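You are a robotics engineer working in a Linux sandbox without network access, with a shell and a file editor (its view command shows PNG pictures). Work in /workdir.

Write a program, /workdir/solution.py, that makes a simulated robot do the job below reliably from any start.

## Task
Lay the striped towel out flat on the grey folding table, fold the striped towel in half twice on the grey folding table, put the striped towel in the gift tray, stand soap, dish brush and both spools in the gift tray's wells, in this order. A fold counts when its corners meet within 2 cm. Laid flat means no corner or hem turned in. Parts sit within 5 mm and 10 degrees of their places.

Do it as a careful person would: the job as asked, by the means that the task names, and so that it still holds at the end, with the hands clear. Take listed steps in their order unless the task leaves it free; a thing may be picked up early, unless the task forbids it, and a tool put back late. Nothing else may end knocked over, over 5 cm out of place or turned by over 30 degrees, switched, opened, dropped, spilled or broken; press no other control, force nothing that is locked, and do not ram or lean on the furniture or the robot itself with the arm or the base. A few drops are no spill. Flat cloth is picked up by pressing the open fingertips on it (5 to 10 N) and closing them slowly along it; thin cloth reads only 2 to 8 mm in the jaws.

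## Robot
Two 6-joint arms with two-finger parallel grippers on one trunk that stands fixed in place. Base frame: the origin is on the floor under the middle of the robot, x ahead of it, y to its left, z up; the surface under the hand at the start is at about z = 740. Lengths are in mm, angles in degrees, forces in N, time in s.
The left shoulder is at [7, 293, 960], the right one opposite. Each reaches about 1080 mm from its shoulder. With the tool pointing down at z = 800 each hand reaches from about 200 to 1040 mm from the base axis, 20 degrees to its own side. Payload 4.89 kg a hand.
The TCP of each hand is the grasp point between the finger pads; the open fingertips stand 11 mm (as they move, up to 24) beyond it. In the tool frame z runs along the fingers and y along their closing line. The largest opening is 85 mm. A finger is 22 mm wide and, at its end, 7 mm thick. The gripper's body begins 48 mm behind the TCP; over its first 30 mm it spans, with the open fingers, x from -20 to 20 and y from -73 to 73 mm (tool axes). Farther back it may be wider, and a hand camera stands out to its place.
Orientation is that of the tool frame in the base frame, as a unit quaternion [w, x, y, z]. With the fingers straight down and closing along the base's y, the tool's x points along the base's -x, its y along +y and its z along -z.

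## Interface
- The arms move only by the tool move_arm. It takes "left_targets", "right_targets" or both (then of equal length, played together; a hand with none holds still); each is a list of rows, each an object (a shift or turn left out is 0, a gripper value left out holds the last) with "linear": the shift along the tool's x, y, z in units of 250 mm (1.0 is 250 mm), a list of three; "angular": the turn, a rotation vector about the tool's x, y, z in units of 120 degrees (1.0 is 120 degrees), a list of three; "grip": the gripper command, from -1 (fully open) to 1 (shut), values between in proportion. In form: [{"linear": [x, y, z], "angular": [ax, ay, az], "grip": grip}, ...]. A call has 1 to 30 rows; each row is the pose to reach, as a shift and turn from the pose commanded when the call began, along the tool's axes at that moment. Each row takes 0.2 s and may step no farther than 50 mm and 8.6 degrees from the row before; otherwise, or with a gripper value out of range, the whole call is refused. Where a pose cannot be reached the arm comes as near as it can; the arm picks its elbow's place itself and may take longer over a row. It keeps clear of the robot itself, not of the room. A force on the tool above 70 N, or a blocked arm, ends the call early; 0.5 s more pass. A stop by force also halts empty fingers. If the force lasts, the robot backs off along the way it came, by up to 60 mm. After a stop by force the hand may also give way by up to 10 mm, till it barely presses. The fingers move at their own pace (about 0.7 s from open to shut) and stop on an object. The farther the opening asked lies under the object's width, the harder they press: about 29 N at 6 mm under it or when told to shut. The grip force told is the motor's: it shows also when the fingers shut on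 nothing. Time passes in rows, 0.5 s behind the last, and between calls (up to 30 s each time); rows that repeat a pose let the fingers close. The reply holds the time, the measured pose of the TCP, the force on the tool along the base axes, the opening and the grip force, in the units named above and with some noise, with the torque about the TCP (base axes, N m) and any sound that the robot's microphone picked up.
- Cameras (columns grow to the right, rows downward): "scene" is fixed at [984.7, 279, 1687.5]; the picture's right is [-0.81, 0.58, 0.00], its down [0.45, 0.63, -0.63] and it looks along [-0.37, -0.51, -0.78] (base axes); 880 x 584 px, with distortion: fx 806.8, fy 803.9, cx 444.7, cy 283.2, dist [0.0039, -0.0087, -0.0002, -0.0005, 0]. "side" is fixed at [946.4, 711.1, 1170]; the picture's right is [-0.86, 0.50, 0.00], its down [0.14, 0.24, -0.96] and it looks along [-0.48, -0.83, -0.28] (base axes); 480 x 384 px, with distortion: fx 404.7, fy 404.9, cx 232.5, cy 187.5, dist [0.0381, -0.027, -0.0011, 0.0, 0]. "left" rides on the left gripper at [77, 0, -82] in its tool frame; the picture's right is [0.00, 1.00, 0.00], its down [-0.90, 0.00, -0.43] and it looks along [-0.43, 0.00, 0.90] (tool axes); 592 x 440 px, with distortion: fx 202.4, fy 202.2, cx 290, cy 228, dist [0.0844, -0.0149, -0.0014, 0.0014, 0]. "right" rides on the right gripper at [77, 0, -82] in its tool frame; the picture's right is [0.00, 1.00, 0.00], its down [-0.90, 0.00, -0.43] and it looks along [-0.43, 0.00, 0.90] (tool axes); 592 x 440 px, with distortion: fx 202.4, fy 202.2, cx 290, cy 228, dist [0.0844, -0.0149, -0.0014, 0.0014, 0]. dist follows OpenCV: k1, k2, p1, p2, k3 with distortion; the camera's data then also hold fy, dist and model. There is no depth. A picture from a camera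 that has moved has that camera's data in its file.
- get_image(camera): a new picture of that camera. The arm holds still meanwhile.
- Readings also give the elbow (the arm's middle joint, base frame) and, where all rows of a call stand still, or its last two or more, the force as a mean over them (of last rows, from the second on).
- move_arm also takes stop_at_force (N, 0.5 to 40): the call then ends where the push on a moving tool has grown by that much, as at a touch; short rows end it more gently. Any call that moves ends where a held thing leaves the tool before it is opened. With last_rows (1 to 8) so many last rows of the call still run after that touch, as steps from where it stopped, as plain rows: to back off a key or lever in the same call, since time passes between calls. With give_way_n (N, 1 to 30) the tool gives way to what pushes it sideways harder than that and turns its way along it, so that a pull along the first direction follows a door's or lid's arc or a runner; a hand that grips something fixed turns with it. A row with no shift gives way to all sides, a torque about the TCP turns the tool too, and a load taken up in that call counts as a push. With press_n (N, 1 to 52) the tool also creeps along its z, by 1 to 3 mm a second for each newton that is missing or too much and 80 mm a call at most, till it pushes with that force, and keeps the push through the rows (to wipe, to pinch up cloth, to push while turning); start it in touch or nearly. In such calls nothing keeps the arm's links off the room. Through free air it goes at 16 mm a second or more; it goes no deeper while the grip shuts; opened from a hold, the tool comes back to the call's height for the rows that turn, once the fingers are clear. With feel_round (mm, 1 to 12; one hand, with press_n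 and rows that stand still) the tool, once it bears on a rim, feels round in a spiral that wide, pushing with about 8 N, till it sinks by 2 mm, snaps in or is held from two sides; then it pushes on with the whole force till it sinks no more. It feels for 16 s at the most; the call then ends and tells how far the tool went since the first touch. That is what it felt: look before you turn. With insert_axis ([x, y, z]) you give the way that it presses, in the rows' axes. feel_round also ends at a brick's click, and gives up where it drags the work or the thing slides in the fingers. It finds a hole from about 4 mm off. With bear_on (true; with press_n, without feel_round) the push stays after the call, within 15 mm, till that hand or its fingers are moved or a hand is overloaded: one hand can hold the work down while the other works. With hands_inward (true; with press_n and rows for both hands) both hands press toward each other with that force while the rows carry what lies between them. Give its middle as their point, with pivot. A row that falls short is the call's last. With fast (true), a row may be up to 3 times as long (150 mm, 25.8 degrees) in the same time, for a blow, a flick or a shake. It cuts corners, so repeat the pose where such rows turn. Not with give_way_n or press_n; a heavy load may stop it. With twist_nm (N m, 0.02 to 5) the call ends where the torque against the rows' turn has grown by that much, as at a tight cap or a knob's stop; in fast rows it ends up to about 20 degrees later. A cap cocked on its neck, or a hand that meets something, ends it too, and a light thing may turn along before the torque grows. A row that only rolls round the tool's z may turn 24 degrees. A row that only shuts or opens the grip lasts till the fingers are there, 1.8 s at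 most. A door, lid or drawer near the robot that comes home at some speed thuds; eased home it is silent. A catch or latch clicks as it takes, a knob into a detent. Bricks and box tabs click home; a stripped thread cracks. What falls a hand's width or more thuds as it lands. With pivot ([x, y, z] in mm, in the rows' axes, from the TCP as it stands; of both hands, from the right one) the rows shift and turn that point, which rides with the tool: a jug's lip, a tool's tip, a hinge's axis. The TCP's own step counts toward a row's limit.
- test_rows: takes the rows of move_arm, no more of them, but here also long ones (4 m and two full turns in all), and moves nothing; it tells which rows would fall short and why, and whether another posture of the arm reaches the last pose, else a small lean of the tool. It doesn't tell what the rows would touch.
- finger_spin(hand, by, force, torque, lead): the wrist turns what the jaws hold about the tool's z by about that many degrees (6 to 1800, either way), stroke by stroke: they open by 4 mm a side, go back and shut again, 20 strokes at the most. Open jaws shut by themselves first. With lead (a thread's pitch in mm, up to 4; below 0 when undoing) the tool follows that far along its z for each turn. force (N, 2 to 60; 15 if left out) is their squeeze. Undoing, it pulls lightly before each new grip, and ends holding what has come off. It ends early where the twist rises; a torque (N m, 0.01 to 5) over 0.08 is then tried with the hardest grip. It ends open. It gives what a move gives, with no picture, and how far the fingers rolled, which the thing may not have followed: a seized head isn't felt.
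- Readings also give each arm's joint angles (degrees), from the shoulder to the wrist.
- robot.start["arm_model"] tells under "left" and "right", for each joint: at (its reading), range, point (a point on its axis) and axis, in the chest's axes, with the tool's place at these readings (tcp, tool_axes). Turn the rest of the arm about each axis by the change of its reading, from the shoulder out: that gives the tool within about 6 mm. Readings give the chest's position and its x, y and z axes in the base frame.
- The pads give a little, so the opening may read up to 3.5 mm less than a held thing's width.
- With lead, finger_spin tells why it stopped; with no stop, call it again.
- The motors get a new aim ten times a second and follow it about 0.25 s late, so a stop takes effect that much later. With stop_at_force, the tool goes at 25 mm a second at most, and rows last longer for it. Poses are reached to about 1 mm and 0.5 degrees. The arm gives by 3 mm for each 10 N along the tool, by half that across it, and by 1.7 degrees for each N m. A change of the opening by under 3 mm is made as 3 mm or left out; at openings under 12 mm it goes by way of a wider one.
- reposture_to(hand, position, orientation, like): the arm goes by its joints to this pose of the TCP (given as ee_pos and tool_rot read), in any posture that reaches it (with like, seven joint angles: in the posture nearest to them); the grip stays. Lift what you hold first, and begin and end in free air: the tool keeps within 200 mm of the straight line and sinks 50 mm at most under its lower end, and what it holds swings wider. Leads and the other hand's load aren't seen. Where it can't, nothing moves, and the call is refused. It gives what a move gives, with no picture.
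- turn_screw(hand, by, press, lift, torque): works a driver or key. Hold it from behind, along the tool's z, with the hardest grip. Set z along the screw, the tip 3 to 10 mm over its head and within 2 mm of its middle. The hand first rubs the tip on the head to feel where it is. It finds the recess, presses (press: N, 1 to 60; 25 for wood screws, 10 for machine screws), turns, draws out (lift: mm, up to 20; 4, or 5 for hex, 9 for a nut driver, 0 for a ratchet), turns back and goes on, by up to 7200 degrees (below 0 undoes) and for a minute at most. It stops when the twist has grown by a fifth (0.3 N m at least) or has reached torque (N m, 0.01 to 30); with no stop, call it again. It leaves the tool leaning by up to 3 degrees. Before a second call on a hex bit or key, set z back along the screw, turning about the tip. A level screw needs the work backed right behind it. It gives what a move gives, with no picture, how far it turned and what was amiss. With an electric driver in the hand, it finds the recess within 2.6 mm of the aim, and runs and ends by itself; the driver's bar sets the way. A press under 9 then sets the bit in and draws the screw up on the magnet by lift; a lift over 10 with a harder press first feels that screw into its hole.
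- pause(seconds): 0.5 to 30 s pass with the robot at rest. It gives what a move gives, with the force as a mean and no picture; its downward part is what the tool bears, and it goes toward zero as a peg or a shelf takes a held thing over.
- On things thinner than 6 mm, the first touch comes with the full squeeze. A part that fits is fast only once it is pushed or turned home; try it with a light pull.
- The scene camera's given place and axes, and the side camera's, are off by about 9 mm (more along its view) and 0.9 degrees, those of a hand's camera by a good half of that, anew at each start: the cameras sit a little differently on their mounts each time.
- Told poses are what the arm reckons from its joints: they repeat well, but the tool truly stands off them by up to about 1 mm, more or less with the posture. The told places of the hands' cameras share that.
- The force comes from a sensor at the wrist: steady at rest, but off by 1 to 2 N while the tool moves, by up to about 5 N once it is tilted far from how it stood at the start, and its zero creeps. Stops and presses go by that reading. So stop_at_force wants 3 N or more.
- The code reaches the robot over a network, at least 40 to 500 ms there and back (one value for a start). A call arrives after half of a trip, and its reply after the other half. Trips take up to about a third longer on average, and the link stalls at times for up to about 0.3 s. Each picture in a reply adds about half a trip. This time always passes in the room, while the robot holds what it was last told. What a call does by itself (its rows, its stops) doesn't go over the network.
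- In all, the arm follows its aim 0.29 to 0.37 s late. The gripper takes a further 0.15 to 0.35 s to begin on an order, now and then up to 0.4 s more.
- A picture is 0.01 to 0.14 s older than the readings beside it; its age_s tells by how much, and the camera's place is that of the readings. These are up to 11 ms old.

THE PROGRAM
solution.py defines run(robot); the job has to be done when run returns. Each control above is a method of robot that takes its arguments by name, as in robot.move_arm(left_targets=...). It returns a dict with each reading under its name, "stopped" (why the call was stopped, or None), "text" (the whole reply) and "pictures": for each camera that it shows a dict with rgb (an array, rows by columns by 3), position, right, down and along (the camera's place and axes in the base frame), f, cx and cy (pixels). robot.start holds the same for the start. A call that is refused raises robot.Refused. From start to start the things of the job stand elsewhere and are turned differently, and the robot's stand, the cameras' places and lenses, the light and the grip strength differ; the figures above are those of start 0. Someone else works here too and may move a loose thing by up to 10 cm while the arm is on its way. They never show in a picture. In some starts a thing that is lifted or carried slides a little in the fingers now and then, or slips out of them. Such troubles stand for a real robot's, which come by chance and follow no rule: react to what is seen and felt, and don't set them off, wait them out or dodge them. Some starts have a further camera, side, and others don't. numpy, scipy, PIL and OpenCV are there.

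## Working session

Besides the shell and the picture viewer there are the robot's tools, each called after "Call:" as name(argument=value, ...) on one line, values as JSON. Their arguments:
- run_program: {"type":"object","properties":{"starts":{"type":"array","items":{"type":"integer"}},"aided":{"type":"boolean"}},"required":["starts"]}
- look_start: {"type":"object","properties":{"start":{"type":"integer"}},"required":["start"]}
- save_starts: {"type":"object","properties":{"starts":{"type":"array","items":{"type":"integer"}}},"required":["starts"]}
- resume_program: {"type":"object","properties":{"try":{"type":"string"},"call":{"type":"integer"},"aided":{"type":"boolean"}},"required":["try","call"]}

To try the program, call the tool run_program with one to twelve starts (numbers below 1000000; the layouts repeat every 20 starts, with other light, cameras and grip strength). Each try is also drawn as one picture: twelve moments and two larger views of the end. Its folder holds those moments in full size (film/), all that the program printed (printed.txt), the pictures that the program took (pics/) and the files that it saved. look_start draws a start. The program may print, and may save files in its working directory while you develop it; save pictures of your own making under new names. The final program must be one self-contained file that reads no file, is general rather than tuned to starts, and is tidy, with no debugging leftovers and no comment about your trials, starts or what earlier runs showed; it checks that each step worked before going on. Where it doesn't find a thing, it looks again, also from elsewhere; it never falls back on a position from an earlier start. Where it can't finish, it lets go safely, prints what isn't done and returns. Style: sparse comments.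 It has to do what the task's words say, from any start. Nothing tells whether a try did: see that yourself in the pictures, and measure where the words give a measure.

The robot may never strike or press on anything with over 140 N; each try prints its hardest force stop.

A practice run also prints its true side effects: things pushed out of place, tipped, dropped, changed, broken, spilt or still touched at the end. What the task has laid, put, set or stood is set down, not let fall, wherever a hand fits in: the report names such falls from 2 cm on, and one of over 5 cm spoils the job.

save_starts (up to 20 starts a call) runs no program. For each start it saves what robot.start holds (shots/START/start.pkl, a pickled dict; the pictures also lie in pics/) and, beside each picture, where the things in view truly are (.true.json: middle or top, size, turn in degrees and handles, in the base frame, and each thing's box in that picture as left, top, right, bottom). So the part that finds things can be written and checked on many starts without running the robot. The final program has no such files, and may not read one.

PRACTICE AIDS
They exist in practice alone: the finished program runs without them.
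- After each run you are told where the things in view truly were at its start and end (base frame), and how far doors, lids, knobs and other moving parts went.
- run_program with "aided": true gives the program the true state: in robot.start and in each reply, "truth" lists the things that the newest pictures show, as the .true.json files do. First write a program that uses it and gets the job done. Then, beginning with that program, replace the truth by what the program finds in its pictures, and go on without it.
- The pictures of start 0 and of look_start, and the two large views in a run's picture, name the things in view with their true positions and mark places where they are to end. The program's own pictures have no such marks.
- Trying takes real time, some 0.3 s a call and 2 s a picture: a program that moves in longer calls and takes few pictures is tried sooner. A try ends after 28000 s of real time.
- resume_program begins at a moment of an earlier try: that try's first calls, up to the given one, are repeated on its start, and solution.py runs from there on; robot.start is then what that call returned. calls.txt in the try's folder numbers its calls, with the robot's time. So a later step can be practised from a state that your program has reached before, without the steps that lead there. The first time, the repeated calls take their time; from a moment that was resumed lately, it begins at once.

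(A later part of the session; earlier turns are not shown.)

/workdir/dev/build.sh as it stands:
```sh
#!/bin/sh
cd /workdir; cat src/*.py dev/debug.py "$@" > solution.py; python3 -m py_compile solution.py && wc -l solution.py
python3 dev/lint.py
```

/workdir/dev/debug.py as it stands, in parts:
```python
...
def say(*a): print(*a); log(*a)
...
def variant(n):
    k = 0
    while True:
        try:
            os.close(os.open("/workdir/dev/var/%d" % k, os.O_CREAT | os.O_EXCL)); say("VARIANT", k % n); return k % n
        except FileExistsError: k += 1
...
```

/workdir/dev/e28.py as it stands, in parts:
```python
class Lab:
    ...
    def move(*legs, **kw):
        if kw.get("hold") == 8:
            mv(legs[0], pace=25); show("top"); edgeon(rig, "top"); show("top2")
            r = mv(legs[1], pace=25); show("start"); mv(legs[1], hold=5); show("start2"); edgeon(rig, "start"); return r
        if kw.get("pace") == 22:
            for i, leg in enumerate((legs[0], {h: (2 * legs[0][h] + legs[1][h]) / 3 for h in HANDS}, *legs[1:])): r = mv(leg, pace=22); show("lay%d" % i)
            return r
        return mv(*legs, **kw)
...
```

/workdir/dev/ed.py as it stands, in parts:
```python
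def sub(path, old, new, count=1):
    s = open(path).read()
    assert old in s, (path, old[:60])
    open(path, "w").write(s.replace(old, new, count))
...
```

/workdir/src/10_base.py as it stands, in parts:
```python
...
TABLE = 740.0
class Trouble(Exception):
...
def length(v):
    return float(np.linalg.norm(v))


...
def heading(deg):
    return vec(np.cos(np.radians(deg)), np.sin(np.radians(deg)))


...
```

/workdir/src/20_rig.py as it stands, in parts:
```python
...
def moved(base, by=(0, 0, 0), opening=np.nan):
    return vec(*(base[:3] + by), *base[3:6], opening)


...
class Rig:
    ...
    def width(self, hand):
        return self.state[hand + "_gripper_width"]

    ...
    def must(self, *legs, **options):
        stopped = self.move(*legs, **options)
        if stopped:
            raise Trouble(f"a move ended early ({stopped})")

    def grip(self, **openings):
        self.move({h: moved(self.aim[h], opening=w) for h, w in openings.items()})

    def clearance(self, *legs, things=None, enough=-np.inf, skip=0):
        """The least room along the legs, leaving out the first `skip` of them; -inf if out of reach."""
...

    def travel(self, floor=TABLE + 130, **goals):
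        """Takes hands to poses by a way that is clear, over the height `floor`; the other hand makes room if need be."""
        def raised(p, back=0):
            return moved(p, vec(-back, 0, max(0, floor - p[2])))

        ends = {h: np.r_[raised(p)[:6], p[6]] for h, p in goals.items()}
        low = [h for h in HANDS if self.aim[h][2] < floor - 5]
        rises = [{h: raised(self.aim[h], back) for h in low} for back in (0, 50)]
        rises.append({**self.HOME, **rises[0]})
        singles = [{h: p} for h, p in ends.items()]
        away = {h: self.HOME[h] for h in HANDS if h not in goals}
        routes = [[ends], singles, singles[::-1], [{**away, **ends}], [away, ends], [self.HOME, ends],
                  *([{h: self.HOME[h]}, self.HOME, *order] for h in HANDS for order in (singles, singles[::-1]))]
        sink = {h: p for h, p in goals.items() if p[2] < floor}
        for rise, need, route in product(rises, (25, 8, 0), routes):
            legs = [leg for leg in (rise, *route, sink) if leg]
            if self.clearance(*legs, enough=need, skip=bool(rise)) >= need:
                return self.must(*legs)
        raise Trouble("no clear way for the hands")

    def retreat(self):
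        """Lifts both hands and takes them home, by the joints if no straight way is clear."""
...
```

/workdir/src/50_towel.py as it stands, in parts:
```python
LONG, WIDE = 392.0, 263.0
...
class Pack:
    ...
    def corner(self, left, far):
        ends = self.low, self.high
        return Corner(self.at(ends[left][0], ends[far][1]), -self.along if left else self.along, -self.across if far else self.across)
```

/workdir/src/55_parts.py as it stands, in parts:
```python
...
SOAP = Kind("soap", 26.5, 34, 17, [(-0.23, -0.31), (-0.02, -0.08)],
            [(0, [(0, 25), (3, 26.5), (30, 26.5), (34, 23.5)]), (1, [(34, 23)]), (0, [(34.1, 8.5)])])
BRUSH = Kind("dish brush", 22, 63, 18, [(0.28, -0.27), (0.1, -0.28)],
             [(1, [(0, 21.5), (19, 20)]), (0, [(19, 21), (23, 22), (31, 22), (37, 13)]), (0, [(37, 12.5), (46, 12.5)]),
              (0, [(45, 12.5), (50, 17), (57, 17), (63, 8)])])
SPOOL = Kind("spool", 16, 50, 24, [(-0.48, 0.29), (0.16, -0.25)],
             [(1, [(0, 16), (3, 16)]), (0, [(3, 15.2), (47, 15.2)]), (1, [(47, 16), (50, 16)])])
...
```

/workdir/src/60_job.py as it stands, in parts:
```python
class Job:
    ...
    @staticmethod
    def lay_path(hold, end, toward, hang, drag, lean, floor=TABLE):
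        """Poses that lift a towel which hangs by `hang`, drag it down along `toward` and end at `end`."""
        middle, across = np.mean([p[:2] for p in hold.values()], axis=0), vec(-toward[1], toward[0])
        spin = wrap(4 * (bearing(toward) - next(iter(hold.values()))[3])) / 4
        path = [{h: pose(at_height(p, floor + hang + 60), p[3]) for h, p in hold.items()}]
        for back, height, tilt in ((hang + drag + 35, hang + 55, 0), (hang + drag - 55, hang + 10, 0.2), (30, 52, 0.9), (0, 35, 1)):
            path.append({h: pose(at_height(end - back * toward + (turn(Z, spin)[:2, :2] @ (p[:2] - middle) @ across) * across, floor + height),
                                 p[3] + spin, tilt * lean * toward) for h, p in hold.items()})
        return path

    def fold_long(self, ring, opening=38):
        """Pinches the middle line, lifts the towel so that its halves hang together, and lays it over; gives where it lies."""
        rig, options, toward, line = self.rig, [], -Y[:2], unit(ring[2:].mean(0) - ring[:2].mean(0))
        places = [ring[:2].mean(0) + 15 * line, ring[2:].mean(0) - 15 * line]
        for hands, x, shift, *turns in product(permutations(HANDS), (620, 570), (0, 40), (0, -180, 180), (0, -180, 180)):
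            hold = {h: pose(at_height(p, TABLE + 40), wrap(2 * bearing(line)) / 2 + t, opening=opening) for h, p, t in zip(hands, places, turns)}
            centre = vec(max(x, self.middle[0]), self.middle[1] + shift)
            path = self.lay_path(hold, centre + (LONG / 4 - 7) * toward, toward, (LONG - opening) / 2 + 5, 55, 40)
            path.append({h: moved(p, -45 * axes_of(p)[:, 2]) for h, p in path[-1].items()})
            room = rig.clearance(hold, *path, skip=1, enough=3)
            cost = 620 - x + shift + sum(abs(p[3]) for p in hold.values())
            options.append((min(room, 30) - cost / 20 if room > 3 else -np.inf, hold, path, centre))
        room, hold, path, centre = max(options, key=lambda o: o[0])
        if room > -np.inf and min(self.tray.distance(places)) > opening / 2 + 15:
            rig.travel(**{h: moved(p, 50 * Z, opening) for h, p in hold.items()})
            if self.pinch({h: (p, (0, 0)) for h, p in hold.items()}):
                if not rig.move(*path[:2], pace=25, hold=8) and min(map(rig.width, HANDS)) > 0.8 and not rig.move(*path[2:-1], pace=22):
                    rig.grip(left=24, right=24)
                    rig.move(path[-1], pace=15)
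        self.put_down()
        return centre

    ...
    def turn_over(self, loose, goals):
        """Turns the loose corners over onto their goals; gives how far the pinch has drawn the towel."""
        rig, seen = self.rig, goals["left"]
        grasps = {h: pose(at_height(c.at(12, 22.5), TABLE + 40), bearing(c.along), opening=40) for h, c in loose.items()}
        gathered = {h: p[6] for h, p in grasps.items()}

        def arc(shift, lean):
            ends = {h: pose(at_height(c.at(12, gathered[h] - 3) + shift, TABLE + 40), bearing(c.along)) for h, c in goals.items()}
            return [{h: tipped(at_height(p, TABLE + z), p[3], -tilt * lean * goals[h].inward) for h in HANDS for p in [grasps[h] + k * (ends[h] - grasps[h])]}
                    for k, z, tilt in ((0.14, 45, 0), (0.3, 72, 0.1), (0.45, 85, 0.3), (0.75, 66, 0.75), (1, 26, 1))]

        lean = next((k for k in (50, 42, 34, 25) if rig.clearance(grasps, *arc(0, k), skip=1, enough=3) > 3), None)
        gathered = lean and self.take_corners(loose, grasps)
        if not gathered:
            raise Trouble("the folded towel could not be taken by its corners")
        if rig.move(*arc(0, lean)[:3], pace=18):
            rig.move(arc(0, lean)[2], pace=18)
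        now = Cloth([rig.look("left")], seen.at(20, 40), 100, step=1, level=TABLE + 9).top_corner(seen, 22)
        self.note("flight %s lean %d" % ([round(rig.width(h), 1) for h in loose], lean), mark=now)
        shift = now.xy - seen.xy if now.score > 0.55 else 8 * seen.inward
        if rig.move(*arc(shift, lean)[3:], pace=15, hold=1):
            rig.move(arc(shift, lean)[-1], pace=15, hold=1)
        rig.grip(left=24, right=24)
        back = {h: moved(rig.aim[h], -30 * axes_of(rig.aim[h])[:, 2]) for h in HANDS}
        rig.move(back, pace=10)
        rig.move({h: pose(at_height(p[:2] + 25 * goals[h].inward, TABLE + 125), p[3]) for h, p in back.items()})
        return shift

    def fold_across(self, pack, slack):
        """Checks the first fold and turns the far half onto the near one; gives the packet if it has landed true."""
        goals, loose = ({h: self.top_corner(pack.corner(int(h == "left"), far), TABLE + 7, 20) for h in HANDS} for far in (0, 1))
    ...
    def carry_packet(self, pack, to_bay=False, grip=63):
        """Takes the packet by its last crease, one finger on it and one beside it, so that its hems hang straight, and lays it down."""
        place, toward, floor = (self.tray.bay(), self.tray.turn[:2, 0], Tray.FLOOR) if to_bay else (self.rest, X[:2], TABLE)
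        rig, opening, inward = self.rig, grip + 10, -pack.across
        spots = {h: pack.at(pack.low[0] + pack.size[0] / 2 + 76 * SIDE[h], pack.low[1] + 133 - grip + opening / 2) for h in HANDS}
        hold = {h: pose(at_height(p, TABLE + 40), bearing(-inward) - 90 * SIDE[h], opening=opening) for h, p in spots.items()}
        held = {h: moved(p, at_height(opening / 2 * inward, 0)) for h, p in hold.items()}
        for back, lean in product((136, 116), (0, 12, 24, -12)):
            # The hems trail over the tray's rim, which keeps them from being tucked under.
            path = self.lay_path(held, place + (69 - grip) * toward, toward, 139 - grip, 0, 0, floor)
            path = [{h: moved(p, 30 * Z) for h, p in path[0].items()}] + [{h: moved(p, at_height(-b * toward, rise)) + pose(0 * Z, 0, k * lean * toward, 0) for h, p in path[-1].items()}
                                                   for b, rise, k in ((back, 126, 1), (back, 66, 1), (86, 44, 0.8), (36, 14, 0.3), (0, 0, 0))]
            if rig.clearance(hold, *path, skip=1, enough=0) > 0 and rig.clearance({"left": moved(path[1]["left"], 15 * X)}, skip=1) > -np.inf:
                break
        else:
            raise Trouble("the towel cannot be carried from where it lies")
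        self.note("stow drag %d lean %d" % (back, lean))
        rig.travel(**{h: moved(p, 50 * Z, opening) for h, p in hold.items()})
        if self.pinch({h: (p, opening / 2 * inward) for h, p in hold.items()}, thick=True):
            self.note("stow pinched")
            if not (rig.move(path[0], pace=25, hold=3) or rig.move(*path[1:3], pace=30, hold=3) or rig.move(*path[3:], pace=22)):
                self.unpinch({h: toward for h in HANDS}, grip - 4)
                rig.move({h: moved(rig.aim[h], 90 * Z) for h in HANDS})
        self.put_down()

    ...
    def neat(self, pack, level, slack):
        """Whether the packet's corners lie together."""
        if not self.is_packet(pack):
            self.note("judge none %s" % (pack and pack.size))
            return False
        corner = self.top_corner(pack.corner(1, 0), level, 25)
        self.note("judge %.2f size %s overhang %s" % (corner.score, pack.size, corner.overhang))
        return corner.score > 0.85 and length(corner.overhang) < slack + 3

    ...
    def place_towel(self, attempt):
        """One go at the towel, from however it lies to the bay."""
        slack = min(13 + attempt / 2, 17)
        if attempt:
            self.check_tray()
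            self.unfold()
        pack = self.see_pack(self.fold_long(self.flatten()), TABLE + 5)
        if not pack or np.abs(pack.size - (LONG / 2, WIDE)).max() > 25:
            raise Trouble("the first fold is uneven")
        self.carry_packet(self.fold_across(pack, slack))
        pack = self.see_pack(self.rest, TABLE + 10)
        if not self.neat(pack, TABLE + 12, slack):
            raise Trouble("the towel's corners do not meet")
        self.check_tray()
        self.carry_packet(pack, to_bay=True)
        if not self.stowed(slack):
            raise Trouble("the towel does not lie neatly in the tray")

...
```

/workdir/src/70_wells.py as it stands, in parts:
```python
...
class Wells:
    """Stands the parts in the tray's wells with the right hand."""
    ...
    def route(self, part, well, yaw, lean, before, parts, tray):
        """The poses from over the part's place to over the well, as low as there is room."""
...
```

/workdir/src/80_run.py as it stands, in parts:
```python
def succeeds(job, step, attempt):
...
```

```bash
cd /workdir; cat src/50_towel.py dev/debug.py dev/e22.py
```

```text
LONG, WIDE = 392.0, 263.0
BANDS = [(0, 9)] + [(a + 63.4 * k, b + 63.4 * k) for k in range(4) for a, b in ((23, 32), (40.5, 44.5))] + [(254.5, 263)]


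def stripes(v, hem):
    """How blue the towel is at v mm from a hem; hem 0 has the wide stripe next to it."""
    v = WIDE - v if hem else v
    return sum(np.clip(0.5 + np.minimum(v - a, b - v) / 3, 0, 1) for a, b in BANDS)


def disc(radius):
    return cv2.getStructuringElement(cv2.MORPH_ELLIPSE, (2 * int(radius) + 1,) * 2)


def line_up(xy, angles):
    """The bearing along which the points form the sharpest lines."""
    def sharpness(angle):
        counts = np.bincount(np.int32(xy @ heading(angle - 90) + 2000), minlength=1)
        return (ndimage.gaussian_filter1d(np.float32(counts), 1.5) ** 2).sum()

    return max(max(angles, key=sharpness) + np.arange(-2, 2, 0.25), key=sharpness)


class Corner:
    """A corner of the towel: `along` runs down its hem, `inward` across the stripes; `hem` tells the two hems apart."""

    def __init__(self, xy, along, inward, hem=None, score=0.0):
        self.xy, self.along, self.inward, self.hem, self.score = xy, along, inward, hem, score
        self.whole, self.overhang = False, vec(0, 0)

    def at(self, u, v):
        return self.xy + np.multiply.outer(u, self.along) + np.multiply.outer(v, self.inward)

    def shifted(self, by):
        return Corner(self.xy + by, self.along, self.inward, self.hem, self.score)


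class Cloth:
    """The towel as the views show it from above."""

    def __init__(self, views, centre, half, keep_out=None, step=1.5, level=TABLE + 2):
        self.grid = grid = Grid(centre, half, step)
        points = grid.points(level)
        colour, detail, best = np.zeros((*grid.shape, 3), np.float32), np.zeros(grid.shape), np.zeros(grid.shape)
        for view in views:
            values, seen = view.sample(view.log, points)
            seen = cv2.erode(np.uint8(seen), disc(7 / step)) > 0
            if seen.any():
                cool = values[seen][:, 2] - values[seen][:, 0]
                values -= np.median(values[seen][cool > np.percentile(cool, 75) - 0.25], axis=0)
                grey = values[..., :2].mean(2)
                fine = cv2.GaussianBlur(np.abs(cv2.GaussianBlur(grey, (0, 0), 0.9 / step) - cv2.GaussianBlur(grey, (0, 0), 2.2 / step)), (0, 0), 2 / step)
                nearness = seen / np.linalg.norm(points - view.pose()[0], axis=2)
                better = nearness > best
                colour[better], best[better] = values[better], nearness[better]
                detail[better] = fine[better] / (np.percentile(fine[seen], 25) + 1e-3)
        self.seen, self.colour = best > 0, colour
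        usable = self.seen if keep_out is None else self.seen & ~keep_out(points)
        tint = cv2.GaussianBlur(colour[..., 2] - colour[..., 0], (0, 0), 0.8 / step)
        ground = cv2.blur(cv2.morphologyEx(np.maximum(tint, -0.1), cv2.MORPH_OPEN, disc(12 / step)), (9, 9))
        blue = (tint - np.minimum(ground, 0.2)) * (colour[..., 2] > -1.3)
        full = np.clip(0.8 * cv2.dilate(blue, disc(15 / step)), 0.3, 0.9)
        blue = np.clip((blue - 0.06) / (full - 0.06), 0, 1) * usable
        lines = cv2.morphologyEx(np.uint8(blue > 0.55), cv2.MORPH_OPEN, np.ones((2, 2)))
        lines &= np.uint8(ndimage.binary_dilation(cv2.erode(lines, disc(14 / step)), iterations=int(30 / step)) == 0)
        labels, count = ndimage.label(cv2.dilate(lines, disc(30 / step)))
        near = labels == 1 + np.argmax(ndimage.sum(lines, labels, range(1, count + 1))) if count else labels > 0
        self.blue, self.lines = blue * near, lines * near
        wood = cv2.morphologyEx(np.uint8(tint < -0.4), cv2.MORPH_OPEN, disc(8 / step))
        outline = (detail > 3.5) & (cv2.dilate(np.uint8(near), disc(22 / step)) > cv2.dilate(wood, disc(12 / step))) & usable
        body = ndimage.binary_fill_holes(cv2.morphologyEx(np.uint8(outline), cv2.MORPH_CLOSE, disc(6 / step)))
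        body = cv2.dilate(cv2.erode(np.uint8(body), disc(12 / step)), disc(6 / step))
        labels, _ = ndimage.label(body | cv2.morphologyEx(self.lines, cv2.MORPH_CLOSE, disc(9 / step)))
        self.mask = ndimage.binary_fill_holes(np.isin(labels, labels[self.lines > 0]))
        self.points = grid.xy(np.argwhere(self.mask))
        self.area = cv2.morphologyEx(np.uint8(self.mask), cv2.MORPH_CLOSE, disc(29 / step), borderValue=0).sum() * step ** 2
        rim = cv2.dilate(np.uint8(self.mask), disc(6 / step)) > 0
        self.whole = self.area > 4000 and self.seen[rim].all() and not (rim[[0, -1]].any() or rim[:, [0, -1]].any())

    def value(self, image, xy):
        return ndimage.map_coordinates(np.float32(image), np.moveaxis(self.grid.cell(xy), -1, 0), order=1)

    def corners(self):
        """Corners that lie open, best first, found by the pattern of stripe ends."""
        def pattern(u, v, hem):
            return np.clip(0.5 + u / 3, 0, 1) * stripes(v, hem)

        def likeness(x, hem, flip):
            corner = Corner(x[:2], x[4] * heading(x[2]), x[5] * flip * heading(x[2] + 90 + x[3]), hem)
            return corner, self.value(smooth, corner.at(u, v)).ravel()

        if not self.lines.any():
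            return []
        rows, columns = (slice(max(i.min() - 12, 0), i.max() + 12, 2) for i in np.nonzero(self.lines))
        smooth = cv2.GaussianBlur(np.float32(self.blue), (0, 0), 1 / self.grid.step)
        coarse = cv2.GaussianBlur(smooth, (0, 0), 1.5 / self.grid.step)[rows, columns]
        cells = np.moveaxis(np.indices((49, 49)) - 24, 0, -1) * 2 * self.grid.step
        seeds = []
        for flip, angle in product((1, -1), range(0, 360, 10)):
            u, v = cells @ heading(angle), cells @ heading(angle + 90) * flip
            inside = np.float32((u > -14) & (u < 34) & (v > -14) & (v < 54))
            total, square = (cv2.filter2D(m, -1, inside, borderType=cv2.BORDER_CONSTANT) for m in (coarse, coarse ** 2))
            spread = np.sqrt(np.maximum(square - total ** 2 / inside.sum(), 0) + 3)
            for hem in (0, 1):
                kernel = pattern(u, v, hem) * inside
                kernel = np.float32(unit(kernel - kernel.sum() / inside.sum() * inside))
                score = cv2.filter2D(coarse, -1, kernel, borderType=cv2.BORDER_CONSTANT) / spread
                for i, j in np.argwhere((score == cv2.dilate(score, np.ones((9, 9)))) & (score > 0.5)):
                    seeds.append((score[i, j], self.grid.xy((rows.start + 2 * i, columns.start + 2 * j)), angle, hem, flip))
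        u, v = np.meshgrid(np.arange(-14, 34, 2.0), np.arange(-14, 54, 1.5))
        found, tried = [], []
        for _, xy, angle, hem, flip in sorted(seeds, key=lambda s: -s[0]):
            if len(tried) < 40 and not any(length(xy - t[0]) < 14 and abs(wrap(angle - t[1])) < 25 and t[2:] == (hem, flip) for t in tried):
                tried.append((xy, angle, hem, flip))
                wanted = pattern(u, v, hem).ravel()
                x = least_squares(lambda x: np.r_[likeness(np.r_[x[:4], 1, x[4]], hem, flip)[1] - wanted, x[3] / 15, (x[4] - 1) * 12],
                                  vec(*xy, angle, 0, 1), x_scale=(1, 1, 2, 2, 0.02), diff_step=None, max_nfev=12).x
                corner, seen = likeness(np.r_[x[:4], 1, x[4]], hem, flip)
                beyond = self.value(self.mask, corner.at(u, v)[(u < -7) | (v < -7)]).mean()
                corner.score = unit(seen - seen.mean()) @ unit(wanted - wanted.mean()) - abs(x[3]) / 300 - 0.08 * beyond
                corner.whole = corner.score > 0.88 and self.value(self.blue, corner.at(*np.mgrid[2:9, 2:7])).mean() > 0.7
                corner.inward = unit(corner.inward)
                found.append(corner)
        found.sort(key=lambda c: -c.score)
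        return [c for i, c in enumerate(found) if all(length(c.xy - d.xy) > 25 for d in found[:i])]

    def top_corner(self, guess, reach=30):
        """The corner of the uppermost layer near a guess, told by its stripes alone, as lower layers may stand out."""
        def likeness(corner, u, v):
            weight = np.exp(-v / 70) * self.value(self.seen, corner.at(u, v))
            pair = [self.value(self.blue, corner.at(u, v)), np.clip(0.5 + u / 3, 0, 1) * stripes(v, corner.hem)]
            a, b = (unit((weight * (p - (weight * p).sum() / (weight.sum() + 1))).ravel()) for p in pair)
            return a @ b

        xy, shifts = self.grid.xy(np.argwhere(self.lines)), np.arange(-reach, reach + 0.1, 0.5)
        angle = line_up(xy[np.linalg.norm(xy - guess.at(45, 58), axis=1) < 55], bearing(guess.along) + np.arange(-14, 15, 2))
        best = Corner(guess.xy, heading(angle), heading(angle + 90) * np.sign(heading(angle + 90) @ guess.inward))
        inner, end = np.mgrid[18:45:4, 11:112], np.mgrid[-12:26, 11:56:1.5]
        for _ in range(2):
            best = max((Corner(best.at(0, k), best.along, best.inward, hem) for k in shifts for hem in (0, 1) if guess.hem in (hem, None)),
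                       key=lambda c: likeness(c, *inner))
            best = max((best.shifted(k * best.along) for k in shifts), key=lambda c: likeness(c, *end))
            shifts = shifts[np.abs(shifts) < 6]
        best = max((best.shifted(k * best.inward) for k in shifts / 2), key=lambda c: likeness(c, *np.mgrid[4:26, 11:56:0.5]))
        best.score = likeness(best, *end)
        uv = (xy - best.xy) @ np.c_[best.along, best.inward]
        uv = uv[np.all(np.abs(uv - (19, 0)) < (51, 48), axis=1)]
        best.overhang = -np.percentile(uv, 1, axis=0) if len(uv) else vec(99, 99)
        return best

    def hem_end(self, corner):
        """Follows the hem from a corner; gives the place where it ends and how long it was."""
        p, angle, trail = corner.at(12, 4.5), bearing(corner.along), []
        side = np.sign(corner.along[0] * corner.inward[1] - corner.along[1] * corner.inward[0])
        ahead, turns = np.arange(4, 17, 3)[:, None], np.arange(-24, 25, 4)
        while len(trail) < (LONG - 12) / 6:
            fits = []
            for t in turns:
                line, across = p + ahead * heading(angle + t), heading(angle + t + 90)
                middle = np.mean([self.value(self.blue, line + k * across) for k in (-2, 0, 2)])
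                fits.append((middle - 0.25 * self.value(self.blue, line + 10 * side * across).mean() - abs(t) / 250, t, middle))
            _, t, middle = max(fits)
            if middle < 0.35:
                break
            p, angle = p + 6 * heading(angle + t), angle + 0.6 * t
            trail.append(p)
        if len(trail) < 10:
            return None, 0
        along = unit(trail[-10] - trail[-2])
        inward = side * vec(along[1], -along[0])
        return Corner(trail[-1] - 4.5 * inward - 6 * along, along, inward, corner.hem), 18 + 6 * len(trail)

    def tips(self):
        """The points of the outline that stick out, the sharpest first."""
        mask = np.float32(self.mask)
        around = disc(45 / self.grid.step).astype(np.float32)
        crowd = cv2.filter2D(mask, -1, around / around.sum(), borderType=cv2.BORDER_CONSTANT)
        edge = np.argwhere(self.mask & (cv2.erode(np.uint8(self.mask), disc(1)) == 0))
        xy, blue = self.grid.xy(edge), cv2.dilate(self.lines, disc(5 / self.grid.step))
        far = np.linalg.norm(xy - self.points.mean(0), axis=1)
        tips = []
        for i in np.argsort(crowd[tuple(edge.T)] - 0.25 * far / far.max() - 0.05 * blue[tuple(edge.T)]):
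            if len(tips) < 6 and all(length(xy[i] - t) > 70 for t in tips):
                tips.append(xy[i])
        return tips

    def spot(self, tip, opening, way=None):
        """The place and closing line nearest the tip at which both fingertips come down on cloth."""
        near = self.points[np.linalg.norm(self.points - tip, axis=1) < 75][::3]
        best = (np.inf, None, None)
        for angle in range(0, 180, 15) if len(near) else ():
            d, across = heading(angle), heading(angle + 90)
            pads = [np.mean([self.value(self.mask, near + s * (opening / 2 + 8) * d + k * across) for k in (-9, -4, 0, 4, 9)], axis=0) for s in (-1, 1)]
            cost = np.linalg.norm(near - tip, axis=1) + 60 * (1 - np.minimum(*pads)) + 1000 * (np.minimum(*pads) < 0.55)
            cost += 0 if way is None else 30 * (1 - abs(d @ way))
            if cost.min() < min(best[0], 1000):
                best = cost.min(), near[cost.argmin()], d if way is None or d @ way > 0 else -d
        return best[1:]

    def sheet(self):
        """Where the four corners belong, a hem's pair first, if the towel lies nearly open with its stripes along y."""
        if self.area < 0.86 * LONG * WIDE:
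            return None
        pack = Pack(self)
        u = (pack.low[0] + pack.high[0]) / 2
        near, far = np.median([pack.extent(1, u + k) for k in (-120, -60, 0, 60, 120)], axis=0)
        if abs(pack.high[0] - pack.low[0] - LONG) < 40 and abs(far - near - WIDE) < 25 and abs(pack.along[0]) < 0.35:
            return pack.at(u + LONG / 2 * vec(-1, 1, 1, -1), (near + far) / 2 + WIDE / 2 * vec(1, 1, -1, -1))


class Pack:
    """The folded towel, measured along its stripes (u, which grows with y) and across them (v, which grows with x)."""

    def __init__(self, cloth):
        self.cloth, xy = cloth, cloth.grid.xy(np.argwhere(cloth.lines))
        angle = line_up(xy, range(0, 180, 2))
        self.along, self.across = heading(angle), heading(angle - 90)
        self.uv = np.c_[xy @ self.along, xy @ self.across]
        self.low, self.high = np.percentile(self.uv, (0.3, 99.7), axis=0)
        self.size, self.middle = self.high - self.low, self.at(*(self.low + self.high) / 2)

    def at(self, u, v):
        return np.multiply.outer(u, self.along) + np.multiply.outer(v, self.across)

    def extent(self, axis, at, half=12):
        """The outermost blue along an axis, in the strip at a place on the other axis."""
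        strip = self.uv[np.abs(self.uv[:, 1 - axis] - at) < half, axis]
        return np.percentile(strip, (0.5, 99.5)) if len(strip) else vec(0, 0)

    def corner(self, left, far):
        ends = self.low, self.high
        return Corner(self.at(ends[left][0], ends[far][1]), -self.along if left else self.along, -self.across if far else self.across)



# ---- dev only
import time, os, pickle, json
np.set_printoptions(suppress=True, precision=1, linewidth=200)
_logf = open("log.txt", "a", buffering=1)
def log(*a): print(*a, file=_logf)
def say(*a): print(*a); log(*a)
_move = Rig.move
def _logged(s, *legs, **kw):
    t = time.time(); r = _move(s, *legs, **kw)
    hs = [h for h in HANDS if any(h in l for l in legs)]
    log("  [%.1f|%.1fs]" % (s.state["clock"], time.time() - t), kw, r, *["%s p%s y%.0f l%s f%s w%.1f" % (h[0], s.at(h), s.aim[h][3], s.aim[h][4:6].round(), s.force(h), s.width(h)) for h in hs])
    if r == "fell short": log("SHORT", s.state["text"][:100], s.state["text"].split("chest axes")[1][60:500])
    return r
Rig.move = _logged
_look = Rig.look
VIEWS = []
def _looked(s, hand):
    v = _look(s, hand); VIEWS.append(None)
    v.index = len(VIEWS) - 1
    log("  look", hand, v.index, "w%.0f" % s.width(hand))
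    with open("view%03d.pkl" % v.index, "wb") as f:
        p = dict(v.picture); p["rgb"] = cv2.imencode(".png", np.ascontiguousarray(p["rgb"]), [cv2.IMWRITE_PNG_COMPRESSION, 1])[1]
        pickle.dump((p, hand, {h: m.copy() for h, m in s.mounts.items()}, s.width(hand), s.state.get("truth"), s.state["clock"]), f)
    return v
Rig.look = _looked
def true(rig, name, key):
    t = rig.state.get("truth") or []
    return [np.array(o[key]) for o in t if o["name"] == name and key in o]
def tw(rig, tag="", loud=False):
    if not true(rig, "striped towel", "own_corners"): return None
    C = true(rig, "striped towel", "own_corners")[0]
    d = np.linalg.norm(C[:, None] - C, axis=2)
    (say if loud else log)("TOWEL", tag, C.astype(int).tolist(), "open", true(rig, "striped towel", "lies_open")[0].item(), "top", true(rig, "striped towel", "top_z")[0], "mid", true(rig, "striped towel", "centre")[0], "sides", d[[0, 1, 2, 3], [1, 2, 3, 0]].round(), "diag", d[[0, 1], [2, 3]].round())
    return C
def layout():
    return int(os.getcwd().split("start")[-1]) % 20
def known(name, key):
    return [np.array(t[key]) for t in json.load(open(f"/workdir/shots/{layout()}/pics/000_scene.true.json"))["things"] if t["name"] == name and key in t]
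def variant(n):
    k = 0
    while True:
        try:
            os.close(os.open("/workdir/dev/var/%d" % k, os.O_CREAT | os.O_EXCL)); say("VARIANT", k % n); return k % n
        except FileExistsError: k += 1
def bgr(im): return np.ascontiguousarray(im[:, :, ::-1])
def px(g, xy): return tuple(np.round(g.cell(xy))[::-1].astype(int).tolist())
NOTES = [0]
NAMES = {'soap': 'round soap', 'dish brush': 'dish brush', 'spool': 'yarn spool'}
def round_(x): return round(float(x), 2)
def _note(s, tag, cloth=None, corners=None, part=None, kind=None, foot=None, mark=None, error=None):
    if error is not None and not isinstance(error, Trouble):
        import traceback; say(''.join(traceback.format_exception(error))[-600:])
    if getattr(s, "parts_mode", False):
        if foot is not None: part = Part(kind, foot + kind.height / 2 * Z)
        extra = ""
        if part is not None:
            T = [o for o in s.rig.state.get("truth") or [] if o["name"] == NAMES[part.kind.name]]
            if T: o = min(T, key=lambda o: length(o["centre"] - part.middle)); extra = "true-est %s tilt %s" % (o["centre"] - part.middle, o.get("tilt"))
        return log("NOTE %.0f" % s.rig.state["clock"], tag, extra)
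    C = tw(s.rig, "%.0fs " % s.rig.state["clock"] + tag)
    if mark is not None and C is not None: log('   MARK', mark.hem, '%.2f' % mark.score, 'oh', mark.overhang.round().astype(int).tolist(), [(i, (p[:2] - mark.xy).round().astype(int).tolist(), int(p[2] - 740)) for i, p in enumerate(C) if length(p[:2] - mark.xy) < 45])
    if C is None: log("NOTE", s.rig.state["clock"], tag)
    if cloth is not None:
        log("   corners", [(c.xy.round().tolist(), c.hem, round(c.score, 2)) for c in (corners or [])[:6]])
        im = drawcloth(cloth.views, cloth, C, corners, 0.8)
        g = cloth.grid; m = (cloth.points.min(0) + cloth.points.max(0)) / 2
        i, j = np.clip(g.cell(m).astype(int) - (130, 180), 0, np.maximum(np.array(g.shape) - (260, 360), 0))
        im = im[i:i + 260, j:j + 360].copy(); cv2.putText(im, tag, (4, 250), 0, 0.5, (0, 0, 0), 1, cv2.LINE_AA)
        cv2.imwrite("note%03d.png" % NOTES[0], im); NOTES[0] += 1
Job.note = _note
def drawcloth(v,c,C=None,corners=None,minscore=0.6):
    g=c.grid; vs=v if isinstance(v,list) else [v]
    im=np.zeros((*g.shape,3),np.uint8); best=np.zeros(g.shape); P=g.points(742)
    for v in vs:
        t,s=v.sample(v.rgb,P); near=s/np.linalg.norm(P-v.pose()[0],axis=2); im[near>best]=t[near>best]; best=np.maximum(best,near)
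    im=bgr(im)
    cs,_=cv2.findContours(np.uint8(c.mask),cv2.RETR_LIST,cv2.CHAIN_APPROX_NONE); cv2.drawContours(im,cs,-1,(0,255,0),1)
    if C is not None:
        for k,p in enumerate(C): cv2.circle(im,px(g,p),4,(0,0,255),1); cv2.putText(im,str(k),tuple(np.add(px(g,p),(5,-3)).tolist()),0,0.35,(0,0,255))
    for k in corners or []:
        if k.score>minscore:
            col=(255,0,255) if k.hem else (0,140,255)
            cv2.line(im,px(g,k.xy),px(g,k.at(34,0)),col,2); cv2.line(im,px(g,k.xy),px(g,k.at(0,54)),col,1)
            cv2.putText(im,'%.0f'%(k.score*100),px(g,k.at(-22,-22)),0,0.45,(0,0,0),1,cv2.LINE_AA)
    return im
def mism(rig, tag):
    C = tw(rig, tag)
    if C is not None: say("%.0f" % rig.state["clock"], tag, "01", (C[0] - C[1])[:2], "32", (C[3] - C[2])[:2], "03", (C[0] - C[3])[:2], "12", (C[1] - C[2])[:2], "top", true(rig, "striped towel", "top_z")[0])
    return C
def resumed(robot, run):
    job = Job(robot); rig = job.rig
    place, mounts, rig.wall, job.edge, job.middle, _ = pickle.load(open(f"/workdir/runs/{run}_start{os.getcwd().split('start')[-1]}/job.pkl", "rb"))
    job.tray = Tray(*place); job.rest = vec(max(590, job.edge + 190), job.middle[1]); rig.back = job.edge + 690; rig.mounts.update(mounts)
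    return job, rig
def quad(rig, tag):
    C = tw(rig, tag); say(tag, (C - np.r_[C[:, :2].mean(0), C[:, 2].min()]).round().astype(int).tolist().__repr__().replace(" ", ""), "max %.0f" % np.linalg.norm(C[:, None] - C, axis=2).max(), "top %.0f" % true(rig, "striped towel", "top_z")[0], "w", *[round(rig.width(h), 1) for h in HANDS])
    return C
def moved_all(leg, by): return {h: moved(p, by) for h, p in leg.items()}
Job.test_error = lambda s: 0
def packlog(job, pack, tag, reach):
    C = tw(job.rig, tag); U = np.c_[C[:, :2] @ pack.along - pack.high[0], C[:, :2] @ pack.across - pack.high[1], C[:, 2] - 740]
    say(tag, "size", pack.high - pack.low, "ang %.0f" % bearing(pack.along), "true", U.round().astype(int).tolist().__repr__().replace(" ", ""),
        "hem", *["%.1f/%.2f" % (pack.hem(u, reach)[0] - pack.high[1], pack.hem(u, reach)[1]) for u in (pack.high[0] - 22, pack.low[0] + 25)], "max %.0f" % np.linalg.norm(C[:, None] - C, axis=2).max())
def spread_now(rig):
    C = tw(rig)
    if C is None: return "-"
    d = C[:, None] - C
    return "xy %.0f 3d %.0f" % (np.linalg.norm(d[..., :2], axis=2).max(), np.linalg.norm(d, axis=2).max())
def run(robot):
    global FACE, OPEN
    FACE, OPEN = ((5, 46), (4, 42))[variant(2)]
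    job = Job(robot); rig = job.rig; fl = job.note; t0 = time.time()
    def note(tag, *a, **kw):
        if tag.startswith("flatten") and (rig.state["clock"] > CAP or time.time() - t0 > REAL): raise StopIteration
        fl(tag, *a, **kw)
        if tag.startswith("judge"): say("%.0f" % rig.state["clock"], spread_now(rig))
    job.note = note
    succeeds(job, job.survey_room, 0)
    with open("job.pkl", "wb") as f: pickle.dump((job.tray.place, rig.mounts, rig.wall, job.edge, job.middle, rig.aim), f)
    try:
        for attempt in range(9):
            ok = succeeds(job, job.place_towel, min(attempt, 1))
            if ok: say("OK")
            if rig.state["clock"] > CAP - 120 or time.time() - t0 > REAL - 300: break
    except StopIteration: say("time cap")
CAP, REAL = 750, 1900
FACE = OPEN = 0
```

View /workdir/runs/080_start51/snaps.png

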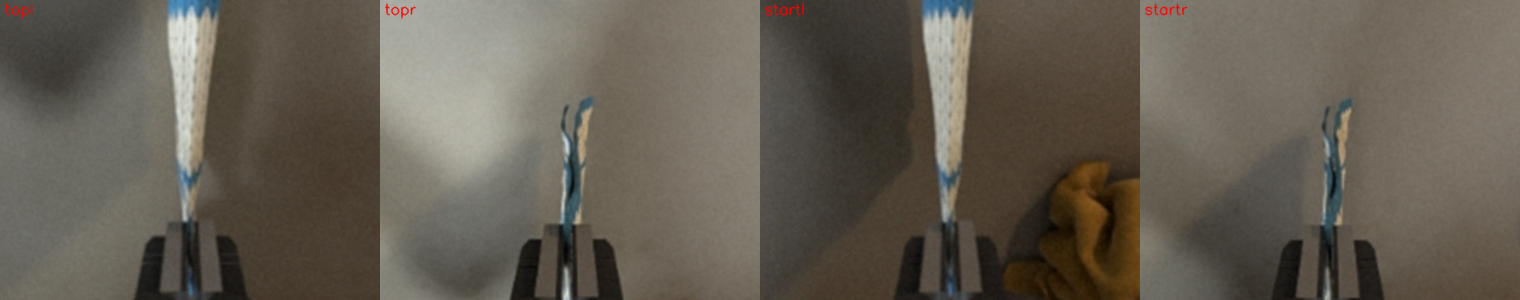

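```bash
cd /workdir; cp -r src src_bak_080; grep -l parts_mode dev/*.py; cat dev/ed.py; for f in $(grep -l parts_mode dev/e*.py | tail -1); do echo == $f; cat $f; done; cat src/30_camera.py src/40_tray.py
```

```text
dev/debug.py
dev/e13.py
dev/e14.py
def sub(path, old, new, count=1):
    s = open(path).read()
    assert old in s, (path, old[:60])
    open(path, "w").write(s.replace(old, new, count))
def cut(path, start, end, new):
    s = open(path).read()
    i = s.index(start); j = s.index(end, i) if end else len(s)
    open(path, "w").write(s[:i] + new + s[j:])
R, T, J, W, D = ("/workdir/" + p for p in ("src/20_rig.py", "src/50_towel.py", "src/60_job.py", "src/70_wells.py", "dev/debug.py"))
== dev/e14.py
def run(robot):
    job = Job(robot); rig = job.rig
    k = variant(6)
    job.two_stage = k % 3 == 1; job.second = [(66, 12), (82, 10), (82, 8)][k % 3]; job.bias = 3; job.stow_to = (7, 0)[k % 2]
    try:
        job.survey_room()
        with open("job.pkl", "wb") as f: pickle.dump((job.tray.place, rig.mounts, rig.wall, job.edge, job.middle, rig.aim), f)
        fl = job.note
        def note(tag, *a, **kw):
            if rig.state["clock"] > 800 and tag.startswith("flatten"): raise Trouble("time cap")
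            fl(tag, *a, **kw)
        job.note = note
        ring = job.flatten(); C = tw(rig, "FLAT"); say("FLAT %.0f" % rig.state["clock"])
        pack = job.see_pack(job.fold_long(ring), TABLE + 5); packlog(job, pack, "F1", 255)
        if abs(pack.size[0] - 195) > 25: return
        for v in (pack.low[1] + 16, pack.high[1] - 16):
            u = pack.extent(0, v, 18)[1]
            say("feel", job.feel("left", [pack.at(u - k, v) for k in (11, 30, 95)], TABLE).round(2).tolist())
        pack = job.see_pack(pack.middle, TABLE + 5); packlog(job, pack, "F1", 255)
        pack = job.see_pack(job.fold_across(pack), TABLE + 10); packlog(job, pack, "F2", 112)
        if pack.size[1] > 150: return
        job.close_ups([pack.at(u, pack.high[1]) for u in (pack.low[0], pack.high[0])], TABLE + 7)
        say("feel", job.feel("left", [pack.at(pack.high[0] - a, pack.high[1] - b) for a, b in ((18, 22), (40, 25), (90, 25), (90, 55))], TABLE).round(2).tolist()); quad(rig, "felt")
        job.stow(pack)
        pack = job.see_bay()
        if pack is None: return say("not in bay")
        packlog(job, pack, "TRAY", 50); say("in bay", job.tray.local(pack.middle) - Tray.BAY[0])
        job.close_ups([pack.at(u, pack.high[1]) for u in (pack.low[0], pack.high[0])], TABLE + 12)
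        say("feel", job.feel("right", [pack.at(pack.high[0] - a, pack.high[1] - b) for a, b in ((18, 22), (40, 25), (90, 25), (90, 55))], Tray.FLOOR).round(2).tolist()); quad(rig, "felt")
        job.parts_mode = True
        rig.travel(left=rig.HOME["left"])
        w = Wells(job); sv = w.survey
        def survey(r):
            if r > 7: raise Trouble("enough")
            return sv(r)
        w.survey = survey
        w.fill(); rig.travel(**rig.HOME); say("DONE %.0f" % rig.state["clock"])
    except Trouble as e: say(e)
class View:
    """A hand camera's picture, with the pose corrected by the estimated error of its mount."""

    def __init__(self, picture, hand, mounts, opening=85.0):
        self.picture, self.hand, self.mounts = picture, hand, mounts
        self.rgb = np.asarray(picture["rgb"])
        self.K = np.array([[picture["f"], 0, picture["cx"]], [0, picture["fy"], picture["cy"]], [0, 0, 1]], float)
        self.dist = np.array(picture["dist"], float)
        self.log = np.log(self.rgb.astype(np.float32) + 8)
        self.free = np.zeros(self.rgb.shape[:2], np.uint8)
        self.free[2:-2, 2:-2] = 1
        inner, outer = 0.9 * opening - 22, 0.9 * opening + 62
        for s in (-1, 1):
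            outline = [(inner, 0), (outer - 18, 0), (outer + 25, 55), (330, 130), (330, 230), (0, 230), (0, 95), (inner + 15, 95)]
            cv2.fillPoly(self.free, [np.int32([(picture["cx"] + s * u, picture["cy"] + 8 + v) for u, v in outline])], 0)

    @cached_property
    def chroma(self):
        """Red and blue against green, measured from the grey of the table."""
        values = self.log[..., ::2] - self.log[..., 1:2]
        some = values[self.free > 0][::23]
        grey = np.median(some[some[:, 0] - some[:, 1] < np.percentile(some[:, 0] - some[:, 1], 15) + 0.22], axis=0)
        return values - grey

    def pose(self, error=None):
        error = self.mounts[self.hand] if error is None else error
        axes = np.array([self.picture[k] for k in ("right", "down", "along")], float).T
        return np.array(self.picture["position"], float) + axes @ error[:3], axes @ Rotation.from_rotvec(np.radians(error[3:])).as_matrix()

    def project(self, points, error=None):
        position, axes = self.pose(error)
        d = (np.asarray(points, float) - position) @ axes
        x, y = (d[..., i] / np.maximum(d[..., 2], 1e-3) for i in (0, 1))
        k1, k2, p1, p2, k3 = self.dist
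        r2 = np.minimum(x * x + y * y, 4.5)
        s = 1 + r2 * (k1 + r2 * (k2 + r2 * k3))
        u, v = x * s + 2 * p1 * x * y + p2 * (r2 + 2 * x * x), y * s + p1 * (r2 + 2 * y * y) + 2 * p2 * x * y
        return np.stack([self.K[0, 2] + self.K[0, 0] * u, self.K[1, 2] + self.K[1, 1] * v], -1)

    def sample(self, image, points):
        uv = np.clip(self.project(points), -9, 9999).astype(np.float32)
        values = cv2.remap(image, uv[..., 0], uv[..., 1], cv2.INTER_LINEAR)
        return values, cv2.remap(self.free, uv[..., 0], uv[..., 1], cv2.INTER_NEAREST) > 0


class Grid:
    """A level raster over the table: rows run along x, columns along y."""

    def __init__(self, centre, half, step):
        self.step = step
        self.origin = np.asarray(centre[:2], float) - half
        self.shape = tuple((2 * np.broadcast_to(half, 2) / step).astype(int) + 1)

    def xy(self, cells):
        return self.origin + self.step * np.asarray(cells, float)

    def cell(self, xy):
        return (np.asarray(xy, float)[..., :2] - self.origin) / self.step

    def points(self, z):
        xy = self.xy(np.moveaxis(np.indices(self.shape), 0, -1))
        return np.dstack([xy, np.full(self.shape, z)])


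def find_edges(view, image, points, normals, reach):
    """Pixels near the given points where the image rises most steeply along the normals."""
    uv = view.project(points)
    way = view.project(points + normals) - uv
    offsets = np.linspace(-reach, reach, 33)
    offsets = np.r_[2 * offsets[0] - offsets[1], offsets, 2 * offsets[-1] - offsets[-2]]
    values, seen = view.sample(image, points[:, None] + offsets[:, None] * normals[:, None])
    slope = (values[:, 2:] - values[:, :-2]) / (offsets[2] - offsets[0])
    slope = ndimage.gaussian_filter1d(slope, 1.5, axis=1, mode="nearest")
    best = (slope * np.exp(-0.5 * (offsets[1:-1] / reach) ** 2)).argmax(1).clip(1, 31)
    before, peak, after = (slope[np.arange(len(best)), best + i] for i in (-1, 0, 1))
    shift = offsets[best + 1] + (offsets[1] - offsets[0]) * np.clip((before - after) / np.minimum(before - 2 * peak + after, -1e-9) / 2, -1, 1)
    along = view.project(points + np.cross(normals, Z)) - uv
    across = along[:, ::-1] * (1, -1) / (np.linalg.norm(along, axis=1)[:, None] + 1e-9)
    steep = peak / (np.abs((way * across).sum(1)) + 1e-9)
    valid = seen.all(1) & (best > 1) & (best < 31)
    return view.project(points + shift[:, None] * normals), across, np.where(valid, steep, 0), seen.all(1)


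class Tray:
    """The gift tray; in its own frame the wells lie along the +x side, the largest at +y."""

    PLATE, RIM, FLOOR = TABLE + 19, TABLE + 23, TABLE + 5
    BAY = vec(-33.7, 0), vec(86, 119)
    WELLS = [(vec(89, y), r) for y, r in ((85.6, 28), (15.7, 23.5), (-44.2, 17.5), (-96, 17.5))]

    def __init__(self, x, y, yaw):
        self.place, self.turn = vec(x, y, yaw), turn(Z, yaw)

    def world(self, points):
        return np.asarray(points, float) @ self.turn.T + at_height(self.place, 0)

    def local(self, points):
        return (np.asarray(points, float)[..., :2] - self.place[:2]) @ self.turn[:2, :2]

    def distance(self, points):
        return np.linalg.norm(np.maximum(np.abs(self.local(points)) - 126, 0), axis=-1)

    def depth_in_bay(self, points):
        return (self.BAY[1] - np.abs(self.local(points) - self.BAY[0])).min(-1)

    def bay(self):
        return self.world(at_height(self.BAY[0], 0))[:2]

    def well(self, index):
        return self.world(at_height(self.WELLS[index][0], self.PLATE))

    @classmethod
    def edges(cls):
        """Points on the upper edges of the wells and the bay, and the ways to their brighter side."""
        ring = np.array([at_height(heading(a), 0) for a in range(0, 360, 12)])
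        points, normals = [at_height(c, cls.PLATE) + r * ring for c, r in cls.WELLS], [ring] * 4
        middle, half = (at_height(v, 0) for v in cls.BAY)
        for normal, z in ((X, cls.PLATE), (-X, cls.RIM), (Y, cls.RIM), (-Y, cls.RIM)):
            points.append(middle + z * Z + half * (normal + np.linspace(-0.88, 0.88, 22)[:, None] * np.cross(normal, Z)))
            normals.append(np.tile(normal, (22, 1)))
        return np.vstack(points), np.vstack(normals)

    def refine(self, views, mounts=None, reaches=(16, 10, 6, 3, 2.5)):
        """The tray fitted to the views, and the share of its edges found; given `mounts`, these are fitted too."""
        points, normals = self.edges()
        images = [cv2.GaussianBlur(v.log.mean(2), (0, 0), 0.7) for v in views]
        x = np.concatenate([self.place] + [mounts[h] for h in HANDS if mounts])
        prior = 0.3 / np.tile([4, 4, 6, 0.5, 0.5, 0.5], 2)[:len(x) - 3]

        def misses(x):
            errors, world = dict(zip(HANDS, x[3:].reshape(-1, 6))), Tray(*x[:3]).world(points)
            return np.concatenate([x[3:] * prior] + [
                ((v.project(world, errors.get(v.hand)) - uv) * across).sum(1) * np.minimum(steep / 0.08, 1) * (steep > 0.02)
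                for v, (uv, across, steep, _) in zip(views, found)])

        for reach in reaches:
            tray = Tray(*x[:3])
            found = [find_edges(v, image, tray.world(points), normals @ tray.turn.T, reach) for v, image in zip(views, images)]
            x = least_squares(misses, x, loss="cauchy", f_scale=reach / 8, max_nfev=15, x_scale=([5, 5, 1] + [5, 5, 5, 1, 1, 1] * 2)[:len(x)]).x
            if mounts:
                mounts.update(zip(HANDS, x[3:].reshape(2, 6)))
        hits = (np.abs(misses(x)[len(prior):]) < 1) & (np.concatenate([f[2] for f in found]) > 0.02)
        return Tray(*x[:3]), hits.sum() / max(sum(f[3].sum() for f in found), 90)

    @classmethod
    def sight(cls, view):
        """Finds the tray in one view as a wooden square with the right edges."""
        grid = Grid(view.pose()[0] * (0, 1, 0) + 650 * X, vec(480, 620), 6)
        colour, seen = view.sample(view.log, grid.points(cls.PLATE))
        wood, seen = np.clip(colour[..., 0] - colour[..., 2], 0, 0.8) * seen, seen.astype(np.float32)
        cells, best = np.moveaxis(np.indices((71, 71)) - 35, 0, -1) * grid.step, (-1, None, 0)
        for yaw in range(-45, 45, 5):
            size = np.abs(cells @ turn(Z, yaw)[:2, :2]).max(2)
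            kernels = [np.float32(k / k.sum()) for k in (size < 122, (size > 130) & (size < 150))]
            (inner, shown), (outer, round_shown) = ([cv2.filter2D(m, -1, k, borderType=cv2.BORDER_CONSTANT) for m in (wood, seen)] for k in kernels)
            score = (inner / np.maximum(shown, 0.6) - outer / np.maximum(round_shown, 0.01)) * (round_shown > 0.4)
            if score.max() > best[0]:
                best = score.max(), grid.xy(np.unravel_index(score.argmax(), score.shape)), yaw
        return max((cls(*best[1], best[2] + k).refine([view]) for k in (0, 90, 180, -90)), key=lambda fit: fit[1])
```

```bash
cd /workdir; python3 - <<'E'
exec(open('/workdir/dev/ed.py').read())
sub(J,'''        shift = now.xy - seen.xy if now.score > 0.55 else 8 * seen.inward
''','''        shift, slipped = now.xy - seen.xy if now.score > 0.55 else 8 * seen.inward, rig.width("left") < 3.3
''')
sub(J,'''for h, p in back.items()})
        return shift
''','''for h, p in back.items()})
        if slipped:
            raise Trouble("a layer slipped out of the fingers in the second fold")
        return shift
''')
sub(J,"length(corner.overhang) < slack + 3","length(corner.overhang) < slack + 1.5")
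sub(J,"slack = min(13 + attempt / 2, 17)","slack = 13 + attempt / 4")
sub(J,"((hang + drag + 35, hang + 55, 0), (hang + drag - 55, hang + 10, 0.2), (30, 52, 0.9), (0, 35, 1))",
      "((hang + 140, hang + 48, 0), (hang + 70, hang + 20, 0), (hang - 32, hang - 20, 0.3), (30, 52, 0.9), (0, 35, 1))")
sub(J,"def lay_path(hold, end, toward, hang, drag, lean, floor=TABLE):","def lay_path(hold, end, toward, hang, lean, floor=TABLE):")
sub(J,"(LONG - opening) / 2 + 5, 55, 40)","(LONG - opening) / 2 + 5, 40)")
sub(J,"139 - grip, 0, 0, floor)","139 - grip, 0, floor)")
sub(R,'''    def travel(self, floor=TABLE + 130, **goals):''','''    def travel(self, floor=TABLE + 130, again=True, **goals):''')
sub(R,'''                return self.must(*legs)
''','''                if not again:
                    return self.must(*legs)
                return self.move(*legs) and self.travel(floor, False, **goals)
''')
E
cat > dev/e29.py <<'E'
def run(robot):
    k = variant(4)
    job = Job(robot); rig = job.rig
    succeeds(job, job.survey_room, 0)
    with open("job.pkl", "wb") as f: pickle.dump((job.tray.place, rig.mounts, rig.wall, job.edge, job.middle, rig.aim), f)
    job.parts_mode = True
    w = Wells(job); dl = w.deliver; todo = {1: [SPOOL], 2: [BRUSH], 3: [SOAP, SPOOL]}.get(k, [])
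    def deliver(kind, index, route, lean):
        if kind in todo:
            todo.remove(kind)
            p = route[0]; q = moved(p, 0 * Z); q[4:6] = (lean + (50 if kind is not SOAP else 0)) * heading(p[3] + 180)
            q[2] = TABLE + 62
            if rig.clearance({"right": q}) > 0: rig.move({"right": q})
            else: say("no tilt")
            rig.grip(right=2 * kind.radius + 14); say("dropped", kind.name)
            return False
        return dl(kind, index, route, lean)
    w.deliver = deliver
    sv = w.survey
    def survey(c):
        if rig.state["clock"] > 520: raise StopIteration
        return sv(c)
    w.survey = survey
    try:
        ok = any(succeeds(job, w.fill, a) for a in range(3))
    except StopIteration: ok = "time cap"
    rig.retreat(); say("END %.0f" % rig.state["clock"], ok)
E
rm -f dev/var/*; sh dev/build.sh dev/e29.py
```

```text
1700 solution.py
```

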